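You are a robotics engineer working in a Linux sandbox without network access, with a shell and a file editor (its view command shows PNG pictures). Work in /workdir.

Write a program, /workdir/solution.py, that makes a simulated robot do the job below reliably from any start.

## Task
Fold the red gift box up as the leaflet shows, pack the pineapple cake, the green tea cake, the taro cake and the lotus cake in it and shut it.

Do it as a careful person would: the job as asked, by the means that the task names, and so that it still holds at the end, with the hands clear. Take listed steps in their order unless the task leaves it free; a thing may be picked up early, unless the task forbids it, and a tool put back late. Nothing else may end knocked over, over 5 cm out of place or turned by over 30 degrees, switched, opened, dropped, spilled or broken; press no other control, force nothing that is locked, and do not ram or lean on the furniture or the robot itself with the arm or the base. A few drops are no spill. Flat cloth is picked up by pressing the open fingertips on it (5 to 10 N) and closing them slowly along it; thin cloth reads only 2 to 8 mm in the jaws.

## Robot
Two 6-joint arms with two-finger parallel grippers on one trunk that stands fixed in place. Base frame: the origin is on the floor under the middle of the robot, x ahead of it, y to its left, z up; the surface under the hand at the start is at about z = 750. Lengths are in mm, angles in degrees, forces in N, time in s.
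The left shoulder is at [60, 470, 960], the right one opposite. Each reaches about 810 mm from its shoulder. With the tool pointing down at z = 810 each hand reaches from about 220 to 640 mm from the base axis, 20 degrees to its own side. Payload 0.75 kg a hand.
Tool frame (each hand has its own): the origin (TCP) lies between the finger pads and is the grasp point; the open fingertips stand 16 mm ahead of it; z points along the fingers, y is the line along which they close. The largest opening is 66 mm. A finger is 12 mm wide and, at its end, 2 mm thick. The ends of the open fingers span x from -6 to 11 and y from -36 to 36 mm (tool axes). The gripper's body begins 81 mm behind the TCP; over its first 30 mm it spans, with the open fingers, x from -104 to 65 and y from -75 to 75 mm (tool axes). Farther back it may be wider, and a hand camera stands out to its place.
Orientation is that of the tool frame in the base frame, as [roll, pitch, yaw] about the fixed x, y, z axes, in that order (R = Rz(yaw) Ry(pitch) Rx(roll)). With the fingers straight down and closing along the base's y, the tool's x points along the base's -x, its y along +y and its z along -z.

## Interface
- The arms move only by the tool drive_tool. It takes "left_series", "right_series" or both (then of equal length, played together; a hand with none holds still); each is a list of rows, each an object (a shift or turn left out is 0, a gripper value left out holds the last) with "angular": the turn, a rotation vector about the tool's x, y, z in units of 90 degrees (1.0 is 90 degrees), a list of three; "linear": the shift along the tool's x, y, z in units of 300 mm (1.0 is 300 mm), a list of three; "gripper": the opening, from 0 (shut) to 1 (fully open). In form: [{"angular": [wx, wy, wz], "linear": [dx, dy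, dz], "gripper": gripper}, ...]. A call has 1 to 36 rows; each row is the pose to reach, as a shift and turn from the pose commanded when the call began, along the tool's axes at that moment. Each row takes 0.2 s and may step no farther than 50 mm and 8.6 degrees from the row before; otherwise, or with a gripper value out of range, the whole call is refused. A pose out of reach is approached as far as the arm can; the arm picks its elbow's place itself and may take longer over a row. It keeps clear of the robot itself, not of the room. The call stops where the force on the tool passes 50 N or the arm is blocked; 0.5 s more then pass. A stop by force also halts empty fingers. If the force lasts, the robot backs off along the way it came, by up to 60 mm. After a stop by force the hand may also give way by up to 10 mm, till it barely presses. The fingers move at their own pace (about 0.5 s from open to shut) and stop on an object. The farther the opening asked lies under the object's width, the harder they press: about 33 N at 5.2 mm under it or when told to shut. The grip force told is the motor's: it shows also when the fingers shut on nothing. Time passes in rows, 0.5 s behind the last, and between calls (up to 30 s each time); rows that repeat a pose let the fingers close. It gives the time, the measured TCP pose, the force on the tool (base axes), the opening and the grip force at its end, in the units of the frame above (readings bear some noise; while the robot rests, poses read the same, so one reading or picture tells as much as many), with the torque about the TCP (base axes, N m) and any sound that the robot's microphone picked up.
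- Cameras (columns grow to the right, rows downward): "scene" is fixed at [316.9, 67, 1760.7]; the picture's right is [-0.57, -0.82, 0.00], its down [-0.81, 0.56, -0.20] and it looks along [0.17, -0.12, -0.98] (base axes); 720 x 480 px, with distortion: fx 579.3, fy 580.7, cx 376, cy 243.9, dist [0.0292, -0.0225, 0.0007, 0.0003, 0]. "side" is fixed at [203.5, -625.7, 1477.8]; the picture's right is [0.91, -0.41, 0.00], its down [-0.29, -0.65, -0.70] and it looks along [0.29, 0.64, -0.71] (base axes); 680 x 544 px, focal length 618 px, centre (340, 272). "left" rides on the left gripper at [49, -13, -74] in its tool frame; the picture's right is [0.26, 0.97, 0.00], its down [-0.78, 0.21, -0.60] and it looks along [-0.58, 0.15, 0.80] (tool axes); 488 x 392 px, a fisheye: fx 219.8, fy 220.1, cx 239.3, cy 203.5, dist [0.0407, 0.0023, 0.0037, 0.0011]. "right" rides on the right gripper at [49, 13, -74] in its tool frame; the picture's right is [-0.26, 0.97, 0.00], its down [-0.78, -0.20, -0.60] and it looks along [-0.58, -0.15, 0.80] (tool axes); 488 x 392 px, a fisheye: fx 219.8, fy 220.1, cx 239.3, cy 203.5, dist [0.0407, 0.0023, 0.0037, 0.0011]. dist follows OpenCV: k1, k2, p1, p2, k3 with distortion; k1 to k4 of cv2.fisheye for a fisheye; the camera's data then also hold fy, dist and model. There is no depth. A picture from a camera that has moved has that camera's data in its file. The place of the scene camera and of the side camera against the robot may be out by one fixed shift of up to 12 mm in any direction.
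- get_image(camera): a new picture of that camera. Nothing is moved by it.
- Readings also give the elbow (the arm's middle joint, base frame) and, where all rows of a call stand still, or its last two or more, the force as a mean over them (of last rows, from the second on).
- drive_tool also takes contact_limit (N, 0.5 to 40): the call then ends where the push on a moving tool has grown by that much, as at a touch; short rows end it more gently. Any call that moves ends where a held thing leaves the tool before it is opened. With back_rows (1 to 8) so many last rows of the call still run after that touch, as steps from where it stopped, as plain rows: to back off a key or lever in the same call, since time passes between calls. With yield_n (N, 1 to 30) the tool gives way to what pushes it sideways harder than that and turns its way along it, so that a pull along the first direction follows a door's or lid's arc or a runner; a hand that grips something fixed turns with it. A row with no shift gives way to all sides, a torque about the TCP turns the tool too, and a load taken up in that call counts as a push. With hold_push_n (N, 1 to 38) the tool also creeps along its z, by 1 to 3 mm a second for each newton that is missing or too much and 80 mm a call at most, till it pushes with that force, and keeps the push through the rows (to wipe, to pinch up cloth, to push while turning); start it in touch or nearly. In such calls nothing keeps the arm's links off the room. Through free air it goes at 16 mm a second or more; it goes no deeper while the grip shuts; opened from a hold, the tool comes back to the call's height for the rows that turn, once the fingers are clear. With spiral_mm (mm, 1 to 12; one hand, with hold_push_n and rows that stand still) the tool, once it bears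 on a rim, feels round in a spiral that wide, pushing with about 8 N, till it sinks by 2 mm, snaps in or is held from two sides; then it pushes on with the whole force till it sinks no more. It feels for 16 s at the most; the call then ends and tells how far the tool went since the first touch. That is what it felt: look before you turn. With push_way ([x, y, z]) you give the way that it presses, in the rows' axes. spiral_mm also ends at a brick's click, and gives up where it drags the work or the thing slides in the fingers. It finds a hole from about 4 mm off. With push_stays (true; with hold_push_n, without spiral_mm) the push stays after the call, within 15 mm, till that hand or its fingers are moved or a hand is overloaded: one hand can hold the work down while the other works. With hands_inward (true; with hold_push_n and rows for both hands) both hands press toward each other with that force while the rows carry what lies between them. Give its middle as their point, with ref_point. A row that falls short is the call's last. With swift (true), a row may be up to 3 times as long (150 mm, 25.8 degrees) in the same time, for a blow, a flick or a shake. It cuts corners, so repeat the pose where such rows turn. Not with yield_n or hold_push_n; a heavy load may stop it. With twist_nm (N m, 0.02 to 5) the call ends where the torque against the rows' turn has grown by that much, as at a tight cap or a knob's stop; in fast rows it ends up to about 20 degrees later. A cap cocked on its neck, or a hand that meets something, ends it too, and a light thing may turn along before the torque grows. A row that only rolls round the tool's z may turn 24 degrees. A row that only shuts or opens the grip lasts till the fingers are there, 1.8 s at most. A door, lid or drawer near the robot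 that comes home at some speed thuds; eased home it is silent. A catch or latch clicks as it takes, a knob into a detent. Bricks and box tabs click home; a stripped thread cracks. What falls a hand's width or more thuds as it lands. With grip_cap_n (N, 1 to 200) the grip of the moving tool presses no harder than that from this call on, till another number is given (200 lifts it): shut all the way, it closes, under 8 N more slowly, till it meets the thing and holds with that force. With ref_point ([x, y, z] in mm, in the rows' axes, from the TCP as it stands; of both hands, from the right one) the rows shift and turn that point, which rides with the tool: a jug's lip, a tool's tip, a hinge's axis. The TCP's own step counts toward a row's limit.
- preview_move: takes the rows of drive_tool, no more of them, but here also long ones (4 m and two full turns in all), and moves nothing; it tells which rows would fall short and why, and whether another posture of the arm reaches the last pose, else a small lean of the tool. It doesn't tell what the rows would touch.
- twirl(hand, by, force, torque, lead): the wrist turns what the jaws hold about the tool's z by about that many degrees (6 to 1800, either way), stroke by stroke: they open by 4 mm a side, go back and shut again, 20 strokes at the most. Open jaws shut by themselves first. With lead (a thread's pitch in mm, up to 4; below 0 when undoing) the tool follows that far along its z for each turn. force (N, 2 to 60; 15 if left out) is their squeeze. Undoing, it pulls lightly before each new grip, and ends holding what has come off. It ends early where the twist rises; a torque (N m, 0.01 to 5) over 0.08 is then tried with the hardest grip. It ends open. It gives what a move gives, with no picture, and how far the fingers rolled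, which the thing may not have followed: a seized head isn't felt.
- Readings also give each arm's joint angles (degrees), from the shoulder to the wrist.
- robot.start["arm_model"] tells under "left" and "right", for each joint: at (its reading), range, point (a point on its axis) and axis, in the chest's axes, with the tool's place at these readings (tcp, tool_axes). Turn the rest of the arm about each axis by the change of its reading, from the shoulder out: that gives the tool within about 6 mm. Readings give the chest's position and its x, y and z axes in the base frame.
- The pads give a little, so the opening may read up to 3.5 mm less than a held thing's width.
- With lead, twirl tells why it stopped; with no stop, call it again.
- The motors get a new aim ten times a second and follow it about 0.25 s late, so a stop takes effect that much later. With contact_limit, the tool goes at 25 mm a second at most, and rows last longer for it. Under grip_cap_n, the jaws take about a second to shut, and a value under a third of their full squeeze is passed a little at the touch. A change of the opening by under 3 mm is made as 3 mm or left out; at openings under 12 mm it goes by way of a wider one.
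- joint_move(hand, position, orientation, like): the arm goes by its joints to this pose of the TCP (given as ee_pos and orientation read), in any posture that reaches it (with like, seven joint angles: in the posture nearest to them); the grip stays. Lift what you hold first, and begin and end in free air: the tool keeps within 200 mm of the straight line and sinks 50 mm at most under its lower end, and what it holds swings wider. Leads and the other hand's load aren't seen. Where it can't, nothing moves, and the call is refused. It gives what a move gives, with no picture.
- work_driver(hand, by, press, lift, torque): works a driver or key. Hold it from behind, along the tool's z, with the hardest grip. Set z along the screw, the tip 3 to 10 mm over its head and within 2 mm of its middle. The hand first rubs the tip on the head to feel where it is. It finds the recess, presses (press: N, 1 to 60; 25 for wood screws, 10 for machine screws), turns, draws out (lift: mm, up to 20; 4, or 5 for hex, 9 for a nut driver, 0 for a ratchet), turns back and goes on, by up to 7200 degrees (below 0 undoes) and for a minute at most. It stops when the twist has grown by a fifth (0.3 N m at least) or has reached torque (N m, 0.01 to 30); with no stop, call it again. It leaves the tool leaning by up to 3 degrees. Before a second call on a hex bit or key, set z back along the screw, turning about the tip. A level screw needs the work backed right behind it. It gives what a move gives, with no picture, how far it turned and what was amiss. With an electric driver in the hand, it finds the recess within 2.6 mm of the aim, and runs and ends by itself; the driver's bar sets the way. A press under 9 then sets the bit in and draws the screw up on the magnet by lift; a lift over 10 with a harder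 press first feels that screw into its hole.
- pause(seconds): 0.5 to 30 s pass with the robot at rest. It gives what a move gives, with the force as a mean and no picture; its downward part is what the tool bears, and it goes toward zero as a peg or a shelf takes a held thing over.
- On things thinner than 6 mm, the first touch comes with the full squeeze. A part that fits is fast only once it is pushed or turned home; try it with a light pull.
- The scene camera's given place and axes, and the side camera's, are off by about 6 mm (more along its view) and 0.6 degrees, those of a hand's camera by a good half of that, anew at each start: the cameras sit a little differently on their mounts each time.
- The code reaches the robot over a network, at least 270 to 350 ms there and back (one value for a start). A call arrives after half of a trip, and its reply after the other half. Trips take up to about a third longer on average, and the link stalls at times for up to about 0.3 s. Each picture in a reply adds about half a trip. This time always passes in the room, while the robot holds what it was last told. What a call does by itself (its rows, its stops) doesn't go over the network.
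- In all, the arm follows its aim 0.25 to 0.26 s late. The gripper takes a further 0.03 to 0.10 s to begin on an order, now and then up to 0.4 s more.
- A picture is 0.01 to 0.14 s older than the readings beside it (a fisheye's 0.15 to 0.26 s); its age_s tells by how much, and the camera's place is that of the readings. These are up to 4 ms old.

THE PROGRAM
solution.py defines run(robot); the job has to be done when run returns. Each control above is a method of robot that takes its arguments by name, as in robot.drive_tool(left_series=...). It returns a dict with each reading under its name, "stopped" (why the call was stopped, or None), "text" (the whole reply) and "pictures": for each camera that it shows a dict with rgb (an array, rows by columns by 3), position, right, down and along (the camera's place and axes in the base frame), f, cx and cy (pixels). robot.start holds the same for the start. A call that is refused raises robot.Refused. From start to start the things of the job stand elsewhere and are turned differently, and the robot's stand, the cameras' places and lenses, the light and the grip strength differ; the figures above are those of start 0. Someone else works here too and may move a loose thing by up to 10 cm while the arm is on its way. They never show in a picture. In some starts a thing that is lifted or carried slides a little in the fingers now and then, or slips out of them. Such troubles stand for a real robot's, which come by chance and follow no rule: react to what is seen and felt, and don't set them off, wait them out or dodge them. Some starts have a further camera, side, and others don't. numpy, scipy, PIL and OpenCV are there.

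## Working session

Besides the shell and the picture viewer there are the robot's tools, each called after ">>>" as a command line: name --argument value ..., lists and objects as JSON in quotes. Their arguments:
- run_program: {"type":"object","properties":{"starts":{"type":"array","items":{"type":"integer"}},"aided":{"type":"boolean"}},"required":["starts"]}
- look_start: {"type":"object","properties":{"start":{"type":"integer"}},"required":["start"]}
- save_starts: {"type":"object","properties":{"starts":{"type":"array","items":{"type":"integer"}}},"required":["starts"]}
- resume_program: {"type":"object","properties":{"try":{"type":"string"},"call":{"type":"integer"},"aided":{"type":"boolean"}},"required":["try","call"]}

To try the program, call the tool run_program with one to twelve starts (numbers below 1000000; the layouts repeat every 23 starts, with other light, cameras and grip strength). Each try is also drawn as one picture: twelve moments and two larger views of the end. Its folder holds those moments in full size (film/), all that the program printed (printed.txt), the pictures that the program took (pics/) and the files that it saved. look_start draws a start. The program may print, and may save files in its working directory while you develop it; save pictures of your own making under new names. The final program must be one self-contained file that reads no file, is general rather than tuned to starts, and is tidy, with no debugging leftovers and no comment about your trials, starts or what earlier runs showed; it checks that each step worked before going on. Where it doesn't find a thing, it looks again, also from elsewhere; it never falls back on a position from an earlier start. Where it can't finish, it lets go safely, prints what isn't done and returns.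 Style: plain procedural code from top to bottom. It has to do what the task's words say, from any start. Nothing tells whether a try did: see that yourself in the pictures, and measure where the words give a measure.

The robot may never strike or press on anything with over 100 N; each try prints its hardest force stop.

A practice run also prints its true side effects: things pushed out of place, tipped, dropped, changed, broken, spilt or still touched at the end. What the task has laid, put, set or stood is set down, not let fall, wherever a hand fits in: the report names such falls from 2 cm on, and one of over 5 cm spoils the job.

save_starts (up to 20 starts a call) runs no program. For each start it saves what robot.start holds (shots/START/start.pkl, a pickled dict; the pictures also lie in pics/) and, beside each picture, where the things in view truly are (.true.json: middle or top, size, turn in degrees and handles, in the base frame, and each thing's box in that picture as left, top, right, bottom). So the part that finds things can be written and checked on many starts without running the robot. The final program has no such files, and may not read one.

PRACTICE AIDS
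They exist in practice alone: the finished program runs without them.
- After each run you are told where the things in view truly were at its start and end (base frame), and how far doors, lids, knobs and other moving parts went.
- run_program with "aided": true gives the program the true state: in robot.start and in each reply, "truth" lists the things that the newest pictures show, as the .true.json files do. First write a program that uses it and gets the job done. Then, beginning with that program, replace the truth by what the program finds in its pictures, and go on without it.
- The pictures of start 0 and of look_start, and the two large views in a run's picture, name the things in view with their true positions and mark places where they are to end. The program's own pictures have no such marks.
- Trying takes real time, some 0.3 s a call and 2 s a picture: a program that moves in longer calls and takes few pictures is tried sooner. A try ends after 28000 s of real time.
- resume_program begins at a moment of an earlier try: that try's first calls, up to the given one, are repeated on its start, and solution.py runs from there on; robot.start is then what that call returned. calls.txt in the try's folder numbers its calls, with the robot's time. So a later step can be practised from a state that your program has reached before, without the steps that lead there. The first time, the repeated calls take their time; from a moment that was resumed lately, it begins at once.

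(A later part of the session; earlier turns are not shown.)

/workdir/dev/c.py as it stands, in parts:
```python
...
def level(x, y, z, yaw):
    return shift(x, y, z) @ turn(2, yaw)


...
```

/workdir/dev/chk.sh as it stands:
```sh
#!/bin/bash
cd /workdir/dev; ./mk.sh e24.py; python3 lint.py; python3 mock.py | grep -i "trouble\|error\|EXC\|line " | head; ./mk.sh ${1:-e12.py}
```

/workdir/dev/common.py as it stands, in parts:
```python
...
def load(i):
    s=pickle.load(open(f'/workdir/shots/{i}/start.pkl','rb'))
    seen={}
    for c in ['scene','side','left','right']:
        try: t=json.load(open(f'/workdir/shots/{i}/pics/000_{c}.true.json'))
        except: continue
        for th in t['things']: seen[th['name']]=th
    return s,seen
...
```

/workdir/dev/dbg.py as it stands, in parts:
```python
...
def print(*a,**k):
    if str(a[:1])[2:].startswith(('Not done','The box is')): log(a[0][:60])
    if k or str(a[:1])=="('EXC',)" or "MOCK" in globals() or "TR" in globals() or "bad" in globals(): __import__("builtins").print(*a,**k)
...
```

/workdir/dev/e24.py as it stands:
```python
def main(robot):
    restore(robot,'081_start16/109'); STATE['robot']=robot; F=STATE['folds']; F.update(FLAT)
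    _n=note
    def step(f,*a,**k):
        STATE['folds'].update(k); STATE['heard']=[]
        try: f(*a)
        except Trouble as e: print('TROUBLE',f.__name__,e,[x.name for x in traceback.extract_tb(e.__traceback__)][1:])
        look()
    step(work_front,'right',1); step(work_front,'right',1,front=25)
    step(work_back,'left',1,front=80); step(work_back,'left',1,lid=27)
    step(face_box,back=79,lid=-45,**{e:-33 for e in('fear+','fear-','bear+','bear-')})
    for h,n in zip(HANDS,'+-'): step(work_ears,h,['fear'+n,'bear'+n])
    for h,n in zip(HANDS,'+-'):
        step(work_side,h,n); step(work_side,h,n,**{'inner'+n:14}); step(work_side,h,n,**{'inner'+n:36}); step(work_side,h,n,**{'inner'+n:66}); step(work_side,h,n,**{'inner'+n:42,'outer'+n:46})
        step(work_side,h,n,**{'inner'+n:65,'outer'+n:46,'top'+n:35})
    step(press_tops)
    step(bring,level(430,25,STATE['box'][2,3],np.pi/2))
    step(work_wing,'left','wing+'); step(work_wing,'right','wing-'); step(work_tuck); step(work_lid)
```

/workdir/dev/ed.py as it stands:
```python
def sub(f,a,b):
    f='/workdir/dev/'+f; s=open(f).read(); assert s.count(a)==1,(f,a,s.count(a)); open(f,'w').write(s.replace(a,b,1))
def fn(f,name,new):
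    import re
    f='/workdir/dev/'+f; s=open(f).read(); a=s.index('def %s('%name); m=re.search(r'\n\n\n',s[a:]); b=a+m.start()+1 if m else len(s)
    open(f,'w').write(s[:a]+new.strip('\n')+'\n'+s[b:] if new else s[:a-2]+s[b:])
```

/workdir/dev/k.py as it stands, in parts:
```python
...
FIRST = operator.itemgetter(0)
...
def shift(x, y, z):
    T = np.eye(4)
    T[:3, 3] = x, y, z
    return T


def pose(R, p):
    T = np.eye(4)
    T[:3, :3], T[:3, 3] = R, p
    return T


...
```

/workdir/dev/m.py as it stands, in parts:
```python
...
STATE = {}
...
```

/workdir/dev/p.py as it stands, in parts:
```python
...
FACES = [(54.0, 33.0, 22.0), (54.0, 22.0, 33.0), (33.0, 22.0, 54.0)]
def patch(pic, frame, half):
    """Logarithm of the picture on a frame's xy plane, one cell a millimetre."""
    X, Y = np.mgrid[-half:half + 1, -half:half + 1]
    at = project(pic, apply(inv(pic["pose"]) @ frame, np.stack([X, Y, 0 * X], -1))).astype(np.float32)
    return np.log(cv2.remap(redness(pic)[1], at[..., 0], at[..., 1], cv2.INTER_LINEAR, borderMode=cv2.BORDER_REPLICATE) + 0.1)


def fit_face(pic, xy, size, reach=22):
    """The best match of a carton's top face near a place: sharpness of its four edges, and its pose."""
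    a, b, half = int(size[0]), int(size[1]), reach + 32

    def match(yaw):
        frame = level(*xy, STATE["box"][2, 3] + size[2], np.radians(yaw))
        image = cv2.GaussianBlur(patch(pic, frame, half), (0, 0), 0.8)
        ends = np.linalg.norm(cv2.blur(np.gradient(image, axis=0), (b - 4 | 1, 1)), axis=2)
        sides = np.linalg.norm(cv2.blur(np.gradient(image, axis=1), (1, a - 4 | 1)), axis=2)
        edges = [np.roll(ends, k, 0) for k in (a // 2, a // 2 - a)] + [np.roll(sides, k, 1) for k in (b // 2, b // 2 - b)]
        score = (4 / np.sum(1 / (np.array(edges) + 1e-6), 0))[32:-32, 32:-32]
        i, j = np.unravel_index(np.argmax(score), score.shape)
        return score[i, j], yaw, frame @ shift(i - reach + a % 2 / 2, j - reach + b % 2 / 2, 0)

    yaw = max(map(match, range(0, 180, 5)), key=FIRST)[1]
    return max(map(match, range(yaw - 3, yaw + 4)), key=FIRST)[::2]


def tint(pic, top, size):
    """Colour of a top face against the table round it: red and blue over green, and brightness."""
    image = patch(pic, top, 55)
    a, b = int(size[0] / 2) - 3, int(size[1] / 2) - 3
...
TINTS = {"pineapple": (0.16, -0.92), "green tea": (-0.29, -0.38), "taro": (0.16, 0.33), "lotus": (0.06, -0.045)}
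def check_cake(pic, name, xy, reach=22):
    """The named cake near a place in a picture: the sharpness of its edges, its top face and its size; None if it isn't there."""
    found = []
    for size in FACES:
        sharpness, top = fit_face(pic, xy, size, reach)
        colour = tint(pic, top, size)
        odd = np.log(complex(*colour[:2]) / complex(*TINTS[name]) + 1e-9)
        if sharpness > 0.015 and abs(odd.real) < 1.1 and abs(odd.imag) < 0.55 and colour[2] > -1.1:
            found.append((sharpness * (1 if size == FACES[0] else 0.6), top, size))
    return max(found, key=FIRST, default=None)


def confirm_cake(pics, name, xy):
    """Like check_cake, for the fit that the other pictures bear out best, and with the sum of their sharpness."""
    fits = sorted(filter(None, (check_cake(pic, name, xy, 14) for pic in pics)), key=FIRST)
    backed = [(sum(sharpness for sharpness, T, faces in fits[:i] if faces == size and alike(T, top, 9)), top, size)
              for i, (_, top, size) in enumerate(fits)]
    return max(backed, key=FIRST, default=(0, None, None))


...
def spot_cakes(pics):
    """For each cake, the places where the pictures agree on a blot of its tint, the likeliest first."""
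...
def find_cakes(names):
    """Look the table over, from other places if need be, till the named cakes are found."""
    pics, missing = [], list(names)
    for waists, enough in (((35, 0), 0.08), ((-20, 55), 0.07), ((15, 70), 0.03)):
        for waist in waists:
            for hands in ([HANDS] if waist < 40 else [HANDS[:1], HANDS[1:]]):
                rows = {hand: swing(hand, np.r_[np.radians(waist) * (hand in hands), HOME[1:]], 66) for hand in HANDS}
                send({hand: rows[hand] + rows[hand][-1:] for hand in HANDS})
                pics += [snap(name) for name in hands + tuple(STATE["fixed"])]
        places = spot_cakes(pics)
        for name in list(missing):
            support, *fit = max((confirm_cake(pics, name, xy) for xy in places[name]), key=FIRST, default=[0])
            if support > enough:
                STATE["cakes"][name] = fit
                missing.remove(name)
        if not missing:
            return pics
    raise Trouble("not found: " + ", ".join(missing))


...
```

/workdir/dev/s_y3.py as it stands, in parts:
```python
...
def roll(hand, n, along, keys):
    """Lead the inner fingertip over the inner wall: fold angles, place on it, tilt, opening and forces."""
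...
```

```bash
cd /workdir/dev && cat dbg.py e12.py ed.py; ls /workdir/runs/09[0-4]*/over*.pkl | wc -l; ls /workdir/runs/*/over*.pkl | wc -l; df -h /workdir | tail -1
```

```text
# ---- debug helpers
import pickle, time, traceback
def log(*a):
    with open('log.txt','a') as f: __import__('builtins').print(*a,file=f)
np.set_printoptions(suppress=True,linewidth=200,precision=1)
SHORT={'front wall':'front','back wall':'back','lid':'lid','tuck flap':'tuck'}
for _s,_n in (('right','+'),('left','-')):
    for _a,_b in (('outer wall','outer'),('wall top','top'),('inner wall','inner'),('front ear','fear'),('back ear','bear'),('lid wing','wing')): SHORT[_s+' '+_a]=_b+_n
class Counted:
    def __init__(s,r,n=0): s.r=r; s.n=n; s.start=r.start; s.truth={}; s.Refused=getattr(r,"Refused",KeyError)
    def __getattr__(s,k):
        def f(**kw):
            s.n+=1; r=getattr(s.r,k)(**kw)
            if k in('drive_tool','joint_move','pause'):
                for l in r['text'].splitlines():
                    if not l.startswith(('clock','left_','right_','chest','left joints allow','right joints allow','stops so far')): log('   !',s.n,l)
            if k=='get_image':
                for t in r.get('truth',[]): s.truth[t['name']]=t
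            return r
        return f
def checkpoint(name):
    st={k:v for k,v in STATE.items() if k not in('robot','views','pics')}
    pickle.dump((st,ARM,STATE['robot'].n),open(name+'.ck','wb')); name.isdigit() or log("CHECKPOINT",name,"call",STATE["robot"].n)
def restore(robot,path):
    st,arm,n=pickle.load(open('/workdir/runs/'+path+'.ck','rb')); STATE.update(st); ARM.update(arm); STATE['robot']=Counted(robot,n); STATE['views']=[]; STATE.setdefault('loose',{n for n in STATE['folds'] if n not in STATE.get('latched',[]) and n[:3]!='top'}); STATE['folds']={**FLAT,**STATE['folds']}; STATE['carrying']=False; STATE['talk']=0; [a.setdefault('guessed',False) for a in ARM.values()]
_k=[0]; _last={}
def peek(label,cams=('left','right','scene','side'),pics=None,extra=None):
    rb=STATE['robot']; ims=[]
    if not pics: rb.truth={}; pics=[snap(c) for c in cams if c in HANDS or c in STATE['fixed']]
    pics=[{k:v for k,v in p.items() if k not in('red','even','votes')} for p in pics]
    for p in pics:
        im=p['rgb']; c=p['name']
        if c not in HANDS:
            m=apply(inv(p['pose'])@STATE['box'],[0,30,50]); u=project(p,m); s=400/(p['f']*400/m[2])
            im=cv2.warpAffine(im,np.array([[s,0,240-s*u[0]],[0,s,196-s*u[1]]]),(480,392),flags=cv2.INTER_CUBIC)
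        ims.append((255*(im/255.)**0.7).astype(np.uint8))
    im=np.ascontiguousarray(np.hstack(ims)); cv2.putText(im,'%d %s'%(_k[0],label),(5,20),0,0.7,(0,0,255),2)
    cv2.imwrite('pk%02d.png'%_k[0],im[...,::-1])
    T=rb.truth; b=T.get('red gift box')
    pickle.dump((pics,T,{k:v for k,v in STATE.items() if k in('box','folds')},{h:(tip_pose(h),ARM[h]['q'],ARM[h]['grip']) for h in HANDS},extra),open('pk%02d.pkl'%_k[0],'wb'))
    log('#%d %s:'%(_k[0],label),' '.join('%s=%.0f'%x for x in sorted((SHORT[n[13:]],t['now']) for n,t in T.items() if 'now' in t and abs(t['now']-_last.get(n,0))>1.5)), '| box',b and '%d %d %d %d t%d'%(*b['centre'],b['yaw'],b['tilt'])); _k[0]+=1
    _last.update({n:t['now'] for n,t in T.items() if 'now' in t and abs(t['now']-_last.get(n,0))>1.5})
def where(h,label=''):
    with open('wh.pkl','ab') as f: pickle.dump((h,label,solve_joints(h,ARM[h]['command']),ARM[h]['q'],STATE['reply'][h+'_contact_force'],STATE['reply'][h+'_torque']),f)
    B=STATE['box']; r=STATE['reply']
    log('  ',label,h[0],'at',(inv(B)@tip_pose(h))[:3,3],'aim',(inv(B)@ARM[h]['aim'])[:3,3],'F',np.array(r[h+'_contact_force'])@B[:3,:3],'w',r[h+'_grip_width'])
def print(*a,**k):
    if str(a[:1])[2:].startswith(('Not done','The box is')): log(a[0][:60])
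    if k or str(a[:1])=="('EXC',)" or "MOCK" in globals() or "TR" in globals() or "bad" in globals(): __import__("builtins").print(*a,**k)
real_run=run
def run(robot):
    try: main(robot)
    except Exception: log(traceback.format_exc()[-700:]); print('EXC')
    checkpoint('end')
_look=look
def look(*s):
    if 'MOCK' in globals():
        send({h:swing(h,watching(h),66) for h in HANDS}); return 1
    rb=STATE['robot']; rb.truth={}; before=(STATE['box'],dict(STATE['folds'])); t0=time.process_time(); r=_look(*s); B=STATE['box']
    log('look %.2f (%.0fs) box'%(r,time.process_time()-t0),B[:3,3],'%.1f'%np.degrees(np.arctan2(B[1,0],B[0,0])),'moved',untwist(inv(before[0])@B)[[0,1,5]]*[1,1,57.3],' '.join('%s=%.0f'%(n,a) for n,a in sorted(STATE['folds'].items()) if abs(a)>2))
    peek('look',pics=STATE['pics'],extra=(before,s)); return r
_send0=send
def send(commands,**o):
    k=STATE.get('talk')
    if not k: return _send0(commands,**o)
    n=max(map(len,commands.values()))
    for i in range(0,n,k):
        _send0({h:r[min(i,len(r)-1):i+k] for h,r in commands.items()},**o)
        for h in commands: where(h)
        if STATE.get('cams'): peek('t',STATE['cams'])
def traced(f,show=lambda r:''):
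    def g(*a,**k):
        r=f(*a,**k); log('>',f.__name__,*[x for x in a if isinstance(x,str)],show(r),'call',STATE['robot'].n); return r
    g.__name__=f.__name__; return g
_attempt=attempt
def attempt(step,*a):
    def f(*a):
        try: step(*a)
        except Exception as e: log('TROUBLE',re.sub('the force on the tool passed its|\\(the readings.*','',str(e)),[x.name+':%d'%x.lineno for x in traceback.extract_tb(e.__traceback__)[1:]]); peek('trouble'); raise
    f.__name__=step.__name__
    checkpoint('%d'%STATE['robot'].n); log(">>",STATE["robot"].n,step.__name__,*[x for x in a if isinstance(x,str)])
    return _attempt(f,*a)
survey=traced(survey,str)
def cake_err(name,fit):
    t=STATE['robot'].truth.get(name+' cake')
    if not fit: return 'None'
    if not t: return str(fit[0][:2,3])
    return '%s err %s %.0f %s'%(fit[0][:2,3].round(),fit[0][:2,3]-t['centre'][:2],(np.degrees(np.arctan2(fit[0][1,0],fit[0][0,0]))-t['yaw']+90)%180-90,'' if fit[1]==FACES[0] else fit[1])
def lean(p): return {k:v for k,v in p.items() if k not in('red','even','votes')}
_find_cakes=find_cakes
def find_cakes(names):
    t=time.process_time(); pics=_find_cakes(names)
    log('found (%.0fs, %d pics)'%(time.process_time()-t,len(pics)),*[n[0]+cake_err(n,STATE['cakes'][n]) for n in names])
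    pickle.dump(([lean(p) for p in pics],STATE['box'],STATE['robot'].truth),open('over%d.pkl'%STATE['robot'].n,'wb')); return pics
_check_cake=check_cake
def check_cake(pic,name,xy,reach=22):
    r=_check_cake(pic,name,xy,reach)
    if reach==22:
        log('  near',name,cake_err(name,r and r[1:])); pickle.dump((lean(pic),name,xy,STATE['box'],STATE['robot'].truth),open('near%d.pkl'%STATE['robot'].n,'wb'))
    return r
_latch=latch_side
def latch_side(hand,n):
    log('>> w',STATE['reply'][hand+'_grip_width']); _latch(hand,n)
def main(robot):
    real_run(Counted(robot))
def sub(f,a,b):
    f='/workdir/dev/'+f; s=open(f).read(); assert s.count(a)==1,(f,a,s.count(a)); open(f,'w').write(s.replace(a,b,1))
def fn(f,name,new):
    import re
    f='/workdir/dev/'+f; s=open(f).read(); a=s.index('def %s('%name); m=re.search(r'\n\n\n',s[a:]); b=a+m.start()+1 if m else len(s)
    open(f,'w').write(s[:a]+new.strip('\n')+'\n'+s[b:] if new else s[:a-2]+s[b:])
8
52
/dev/vda        252G   11G   71G  13% /
```

```bash
cd /workdir/dev && cp p.py p_v1.py && python3 - <<'E'
from ed import *
fn('p.py','fit_face','''
def fit_face(pic, xy, size, reach=22):
    """The best match of a carton's top face near a place: how sharply the colour changes all round it, and its pose."""
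    a, b, half = int(size[0]), int(size[1]), reach + 32
    long, short = (a - 4) // 2 | 1, (b - 4) // 2 | 1

    def match(yaw):
        frame = level(*xy, STATE["box"][2, 3] + size[2], np.radians(yaw))
        image = cv2.GaussianBlur(patch(pic, frame, half), (0, 0), 0.8)
        image -= 0.8 * image.mean(2, keepdims=True)
        ends = np.linalg.norm(cv2.blur(np.gradient(image, axis=0), (short, 1)), axis=2)
        sides = np.linalg.norm(cv2.blur(np.gradient(image, axis=1), (1, long)), axis=2)
        edges = [np.roll(ends, (k, s * (short // 2)), (0, 1)) for k in (a // 2, a // 2 - a) for s in (1, -1)]
        edges += [np.roll(sides, (s * (long // 2), k), (0, 1)) for k in (b // 2, b // 2 - b) for s in (1, -1)]
        score = (8 / np.sum(1 / (np.array(edges) + 1e-6), 0))[32:-32, 32:-32]
        i, j = np.unravel_index(np.argmax(score), score.shape)
        return score[i, j], yaw, frame @ shift(i - reach + a % 2 / 2, j - reach + b % 2 / 2, 0)

    yaw = max(map(match, range(0, 180, 5)), key=FIRST)[1]
    return max(map(match, range(yaw - 3, yaw + 4)), key=FIRST)[::2]
''')
sub('p.py','sharpness > 0.015','sharpness > 0.006')
E
cat > an17.py <<'E'
import pickle,sys,glob
exec(''.join(open(f+'.py').read() for f in ['k','b','m','c','v','t','s',sys.argv[1],'l','z']))
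cv2.setNumThreads(1)
files=sorted(glob.glob('/workdir/runs/*/over*.pkl'))[-36:]
out=[]
for f in files:
    pics,B,T=pickle.load(open(f,'rb')); STATE['box']=B
    places=spot_cakes(pics)
    for name in ['lotus']+([list(TINTS)[len(out)%3]]):
        t=T.get(name+' cake')
        if not t: continue
        good=bad=0; e=None
        for xy in places[name]:
            s,top,size=confirm_cake(pics,name,xy)
            if top is None: continue
            if np.linalg.norm(top[:2,3]-t['centre'][:2])<25:
                if s>good: good=s; e=(np.linalg.norm(top[:2,3]-t['centre'][:2]).round(),round((np.degrees(np.arctan2(top[1,0],top[0,0]))-t['yaw']+90)%180-90),FACES.index(size))
            else: bad=max(bad,s)
        out.append((f[14:],name,len(pics),good,bad,e,t['centre']))
pickle.dump(out,open('/tmp/an17_%s.pkl'%sys.argv[1],'wb'))
E
(time python3 an17.py p) 2>&1 | tail -4 & python3 an17.py p_v1; wait
python3 - <<'E'
import pickle
a=pickle.load(open('/tmp/an17_p.pkl','rb')); b=pickle.load(open('/tmp/an17_p_v1.pkl','rb'))
for x,y in zip(a,b):
    if x[1]=='lotus' or x[3]<.15 or x[4]>0: print(x[0][:-4],x[1][:5],x[2],'new %.3f %.3f'%x[3:5],x[5] and tuple(map(int,x[5])),'old %.3f %.3f'%y[3:5],y[5] and tuple(map(int,y[5])))
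E
```

```text
real	1m56.047s
user	1m54.776s
sys	0m0.710s
081_start0/over54 lotus 8 new 0.088 0.000 (2, 0, 0) old 0.330 0.000 (4, 2, 0)
081_start16/over54 lotus 8 new 0.028 0.000 (7, 1, 0) old 0.105 0.000 (7, -1, 0)
081_start16/over54 taro 8 new 0.077 0.000 (7, 0, 0) old 0.231 0.000 (2, 2, 0)
081_start2/over54 lotus 8 new 0.051 0.000 (7, 1, 0) old 0.225 0.012 (7, 1, 0)
081_start9/over54 lotus 8 new 0.080 0.000 (6, -1, 0) old 0.326 0.000 (6, -1, 0)
084_start12/over114 lotus 8 new 0.044 0.000 (2, 0, 0) old 0.173 0.000 (2, 0, 0)
084_start12/over114 taro 8 new 0.096 0.000 (3, -1, 0) old 0.211 0.000 (2, -1, 0)
084_start12/over54 lotus 8 new 0.041 0.000 (2, 0, 0) old 0.208 0.000 (3, 1, 0)
084_start12/over54 green 8 new 0.093 0.000 (3, 1, 0) old 0.224 0.000 (4, 3, 0)
084_start16/over54 lotus 8 new 0.039 0.000 (7, 1, 0) old 0.105 0.016 (7, 0, 0)
084_start2/over54 lotus 8 new 0.051 0.000 (8, 1, 0) old 0.226 0.014 (8, 2, 0)
084_start20/over54 lotus 8 new 0.067 0.000 (3, -1, 0) old 0.218 0.000 (3, 0, 0)
084_start20/over54 green 8 new 0.074 0.000 (2, 0, 0) old 0.191 0.000 (3, 1, 0)
085_start1/over135 lotus 8 new 0.093 0.000 (2, 0, 0) old 0.320 0.000 (2, 0, 0)
085_start1/over54 lotus 8 new 0.104 0.000 (2, 1, 0) old 0.321 0.000 (2, 1, 0)
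085_start12/over111 lotus 8 new 0.043 0.000 (1, 0, 0) old 0.175 0.000 (1, 0, 0)
085_start12/over111 green 8 new 0.094 0.000 (3, 1, 0) old 0.256 0.000 (4, 1, 0)
085_start12/over54 lotus 8 new 0.042 0.000 (2, 0, 0) old 0.248 0.000 (4, -1, 0)
085_start16/over54 lotus 8 new 0.049 0.000 (7, 1, 0) old 0.105 0.000 (6, -3, 0)
085_start16/over54 taro 8 new 0.096 0.000 (6, 4, 0) old 0.304 0.000 (2, 2, 0)
085_start2/over54 lotus 8 new 0.051 0.000 (8, 1, 0) old 0.225 0.014 (7, 1, 0)
086_start1/over162 lotus 8 new 0.103 0.000 (2, 1, 0) old 0.318 0.000 (2, 1, 0)
086_start1/over197 lotus 8 new 0.093 0.000 (2, 1, 0) old 0.344 0.000 (2, 1, 0)
086_start1/over197 taro 8 new 0.112 0.000 (2, 1, 0) old 0.301 0.000 (2, 1, 0)
086_start1/over230 lotus 8 new 0.092 0.000 (2, 1, 0) old 0.322 0.000 (2, 1, 0)
086_start1/over54 lotus 8 new 0.104 0.000 (2, 1, 0) old 0.322 0.000 (2, 1, 0)
086_start1/over81 lotus 8 new 0.104 0.000 (2, 1, 0) old 0.322 0.000 (2, 1, 0)
086_start12/over54 lotus 8 new 0.042 0.000 (2, 0, 0) old 0.251 0.000 (3, 0, 0)
086_start12/over54 green 8 new 0.093 0.000 (2, 1, 0) old 0.227 0.000 (3, 2, 0)
086_start16/over54 lotus 8 new 0.049 0.000 (7, 1, 0) old 0.154 0.000 (7, -1, 0)
086_start2/over54 lotus 8 new 0.051 0.000 (8, 1, 0) old 0.228 0.014 (8, 1, 0)
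087_start12/over54 lotus 8 new 0.058 0.000 (8, 3, 0) old 0.207 0.000 (4, -1, 0)
087_start12/over54 green 8 new 0.093 0.000 (2, 1, 0) old 0.228 0.000 (3, 2, 0)
087_start13/over54 lotus 8 new 0.078 0.000 (6, -1, 0) old 0.328 0.000 (6, 0, 0)
087_start15/over54 lotus 8 new 0.093 0.000 (6, 1, 0) old 0.320 0.034 (6, 0, 0)
087_start15/over54 taro 8 new 0.137 0.000 (6, 1, 0) old 0.176 0.000 (7, 0, 0)
087_start16/over54 lotus 8 new 0.049 0.000 (7, 1, 0) old 0.105 0.000 (7, -1, 0)
087_start16/over86 lotus 8 new 0.029 0.000 (7, 1, 0) old 0.105 0.036 (7, -1, 0)
094_start12/over54 lotus 8 new 0.042 0.000 (2, 0, 0) old 0.250 0.000 (4, 1, 0)
094_start12/over54 taro 8 new 0.095 0.000 (3, -1, 0) old 0.207 0.000 (2, -1, 0)
094_start13/over54 lotus 8 new 0.078 0.000 (5, -1, 0) old 0.306 0.000 (6, 0, 0)
094_start13/over82 lotus 8 new 0.077 0.000 (5, -1, 0) old 0.307 0.000 (6, 0, 0)
094_start15/over431 lotus 8 new 0.064 0.000 (7, 0, 0) old 0.312 0.035 (7, 0, 0)
094_start15/over431 taro 8 new 0.139 0.000 (5, 0, 0) old 0.111 0.000 (7, 0, 0)
094_start15/over496 lotus 8 new 0.156 0.000 (6, 1, 0) old 0.604 0.034 (6, 1, 0)
094_start15/over496 green 8 new 0.124 0.000 (4, 0, 0) old 0.272 0.000 (4, -1, 0)
094_start15/over54 lotus 8 new 0.094 0.000 (6, 0, 0) old 0.458 0.034 (6, 0, 0)
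094_start15/over578 lotus 8 new 0.178 0.000 (6, 0, 0) old 0.675 0.035 (6, 0, 0)
094_start15/over578 taro 8 new 0.000 0.000 None old 0.000 0.000 None
094_start16/over54 lotus 8 new 0.028 0.000 (6, 0, 0) old 0.147 0.015 (6, -2, 0)
```

```bash
cd /workdir/dev && python3 - <<'E'
from ed import *
sub('p.py','(((35, 0), 0.08), ((-20, 55), 0.07), ((15, 70), 0.03))','(((35, 0), 0.025), ((-20, 55), 0.02), ((15, 70), 0.01))')
E
./chk.sh; grep -v "^look\|^#" /workdir/runs/094_start15/log.txt | cut -c1-250 | sed -n 1,200p | grep -v "^>> [0-9]* \(work_\|fold_\|face\|turn\)"
```

```text
undefined set() unused set()
choose_grasp unused {'size'}
>> 2 find_blank
> survey {'left': np.int64(8), 'right': np.int64(8), 'scene': np.int64(1), 'side': np.int64(1)} call 44
>> 44 clear_bench
found (4s, 8 pics) p[545.  24.] err [-0.9  4.8] -1  g[318. 359.] err [-0.6  3.6] -1  t[ 533. -354.] err [2.1 6.1] 1  l[ 363. -396.] err [4.2 4.5] 0 
>> 54 park pineapple
  near pineapple [546.  25.] err [0.5 5.9] 0 
>> 71 place_blank
>> 77 drag_blank
>> 88 raise_walls
   ! 275 heard: click, click
   ! 355 heard: click, click
>> 374 press_tops
>> 381 pack_cakes
>> 387 pack lotus
  near lotus [ 363. -395.] err [3.5 5.3] 0 
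   ! 410 stopped in row 5 (right hand): the held thing left the tool; the commanded pose is now the measured one
TROUBLE stopped in row 5 (right hand): the held thing left the tool; the commanded pose is now the measured one ['pack:1385', 'pick:1344', 'move:380', 'send:1806', 'send:357']
   ! 416 stopped in row 6 (right hand): the force on the tool passed its limit at 50 N (the readings are from after the stop); the commanded pose is now the measured one
found (2s, 8 pics) l[ 363. -394.] err [3.7 5.8] 0 
>> 431 pack lotus
  near lotus [ 362. -394.] err [2.6 5.8] 0 
>> 461 pack taro
  near taro [ 532. -352.] err [0.7 8.1] 1 
   ! 475 stopped in row 7 (right hand): the held thing left the tool; the commanded pose is now the measured one
TROUBLE stopped in row 7 (right hand): the held thing left the tool; the commanded pose is now the measured one ['pack:1391', 'move:380', 'send:1806', 'send:357']
found (1s, 8 pics) t[ 445. -297.] err [1.5 6.4] 1 
>> 496 pack taro
  near taro [ 444. -297.] err [-0.3  6.3] 0 
>> 520 pack pineapple
  near pineapple [461. 302.] err [-0.3  5.7] 0 
>> 549 pack green tea
  near green tea [321. 364.] err [1.8 8.6] 2 
TROUBLE the green tea cake isn't in the fingers ['pack:1385', 'pick:1346']
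found (2s, 8 pics) g[329. 275.] err [ -5.  -10.9] 1 
>> 578 pack green tea
  near green tea [335. 292.] err [0.9 5.7] 1 
  near green tea [335. 294.] err [0.5 8.3] 0 
>> 607 shut_lid
>> 607 bring
The box is folded, packed and shut.
CHECKPOINT end call 702
```

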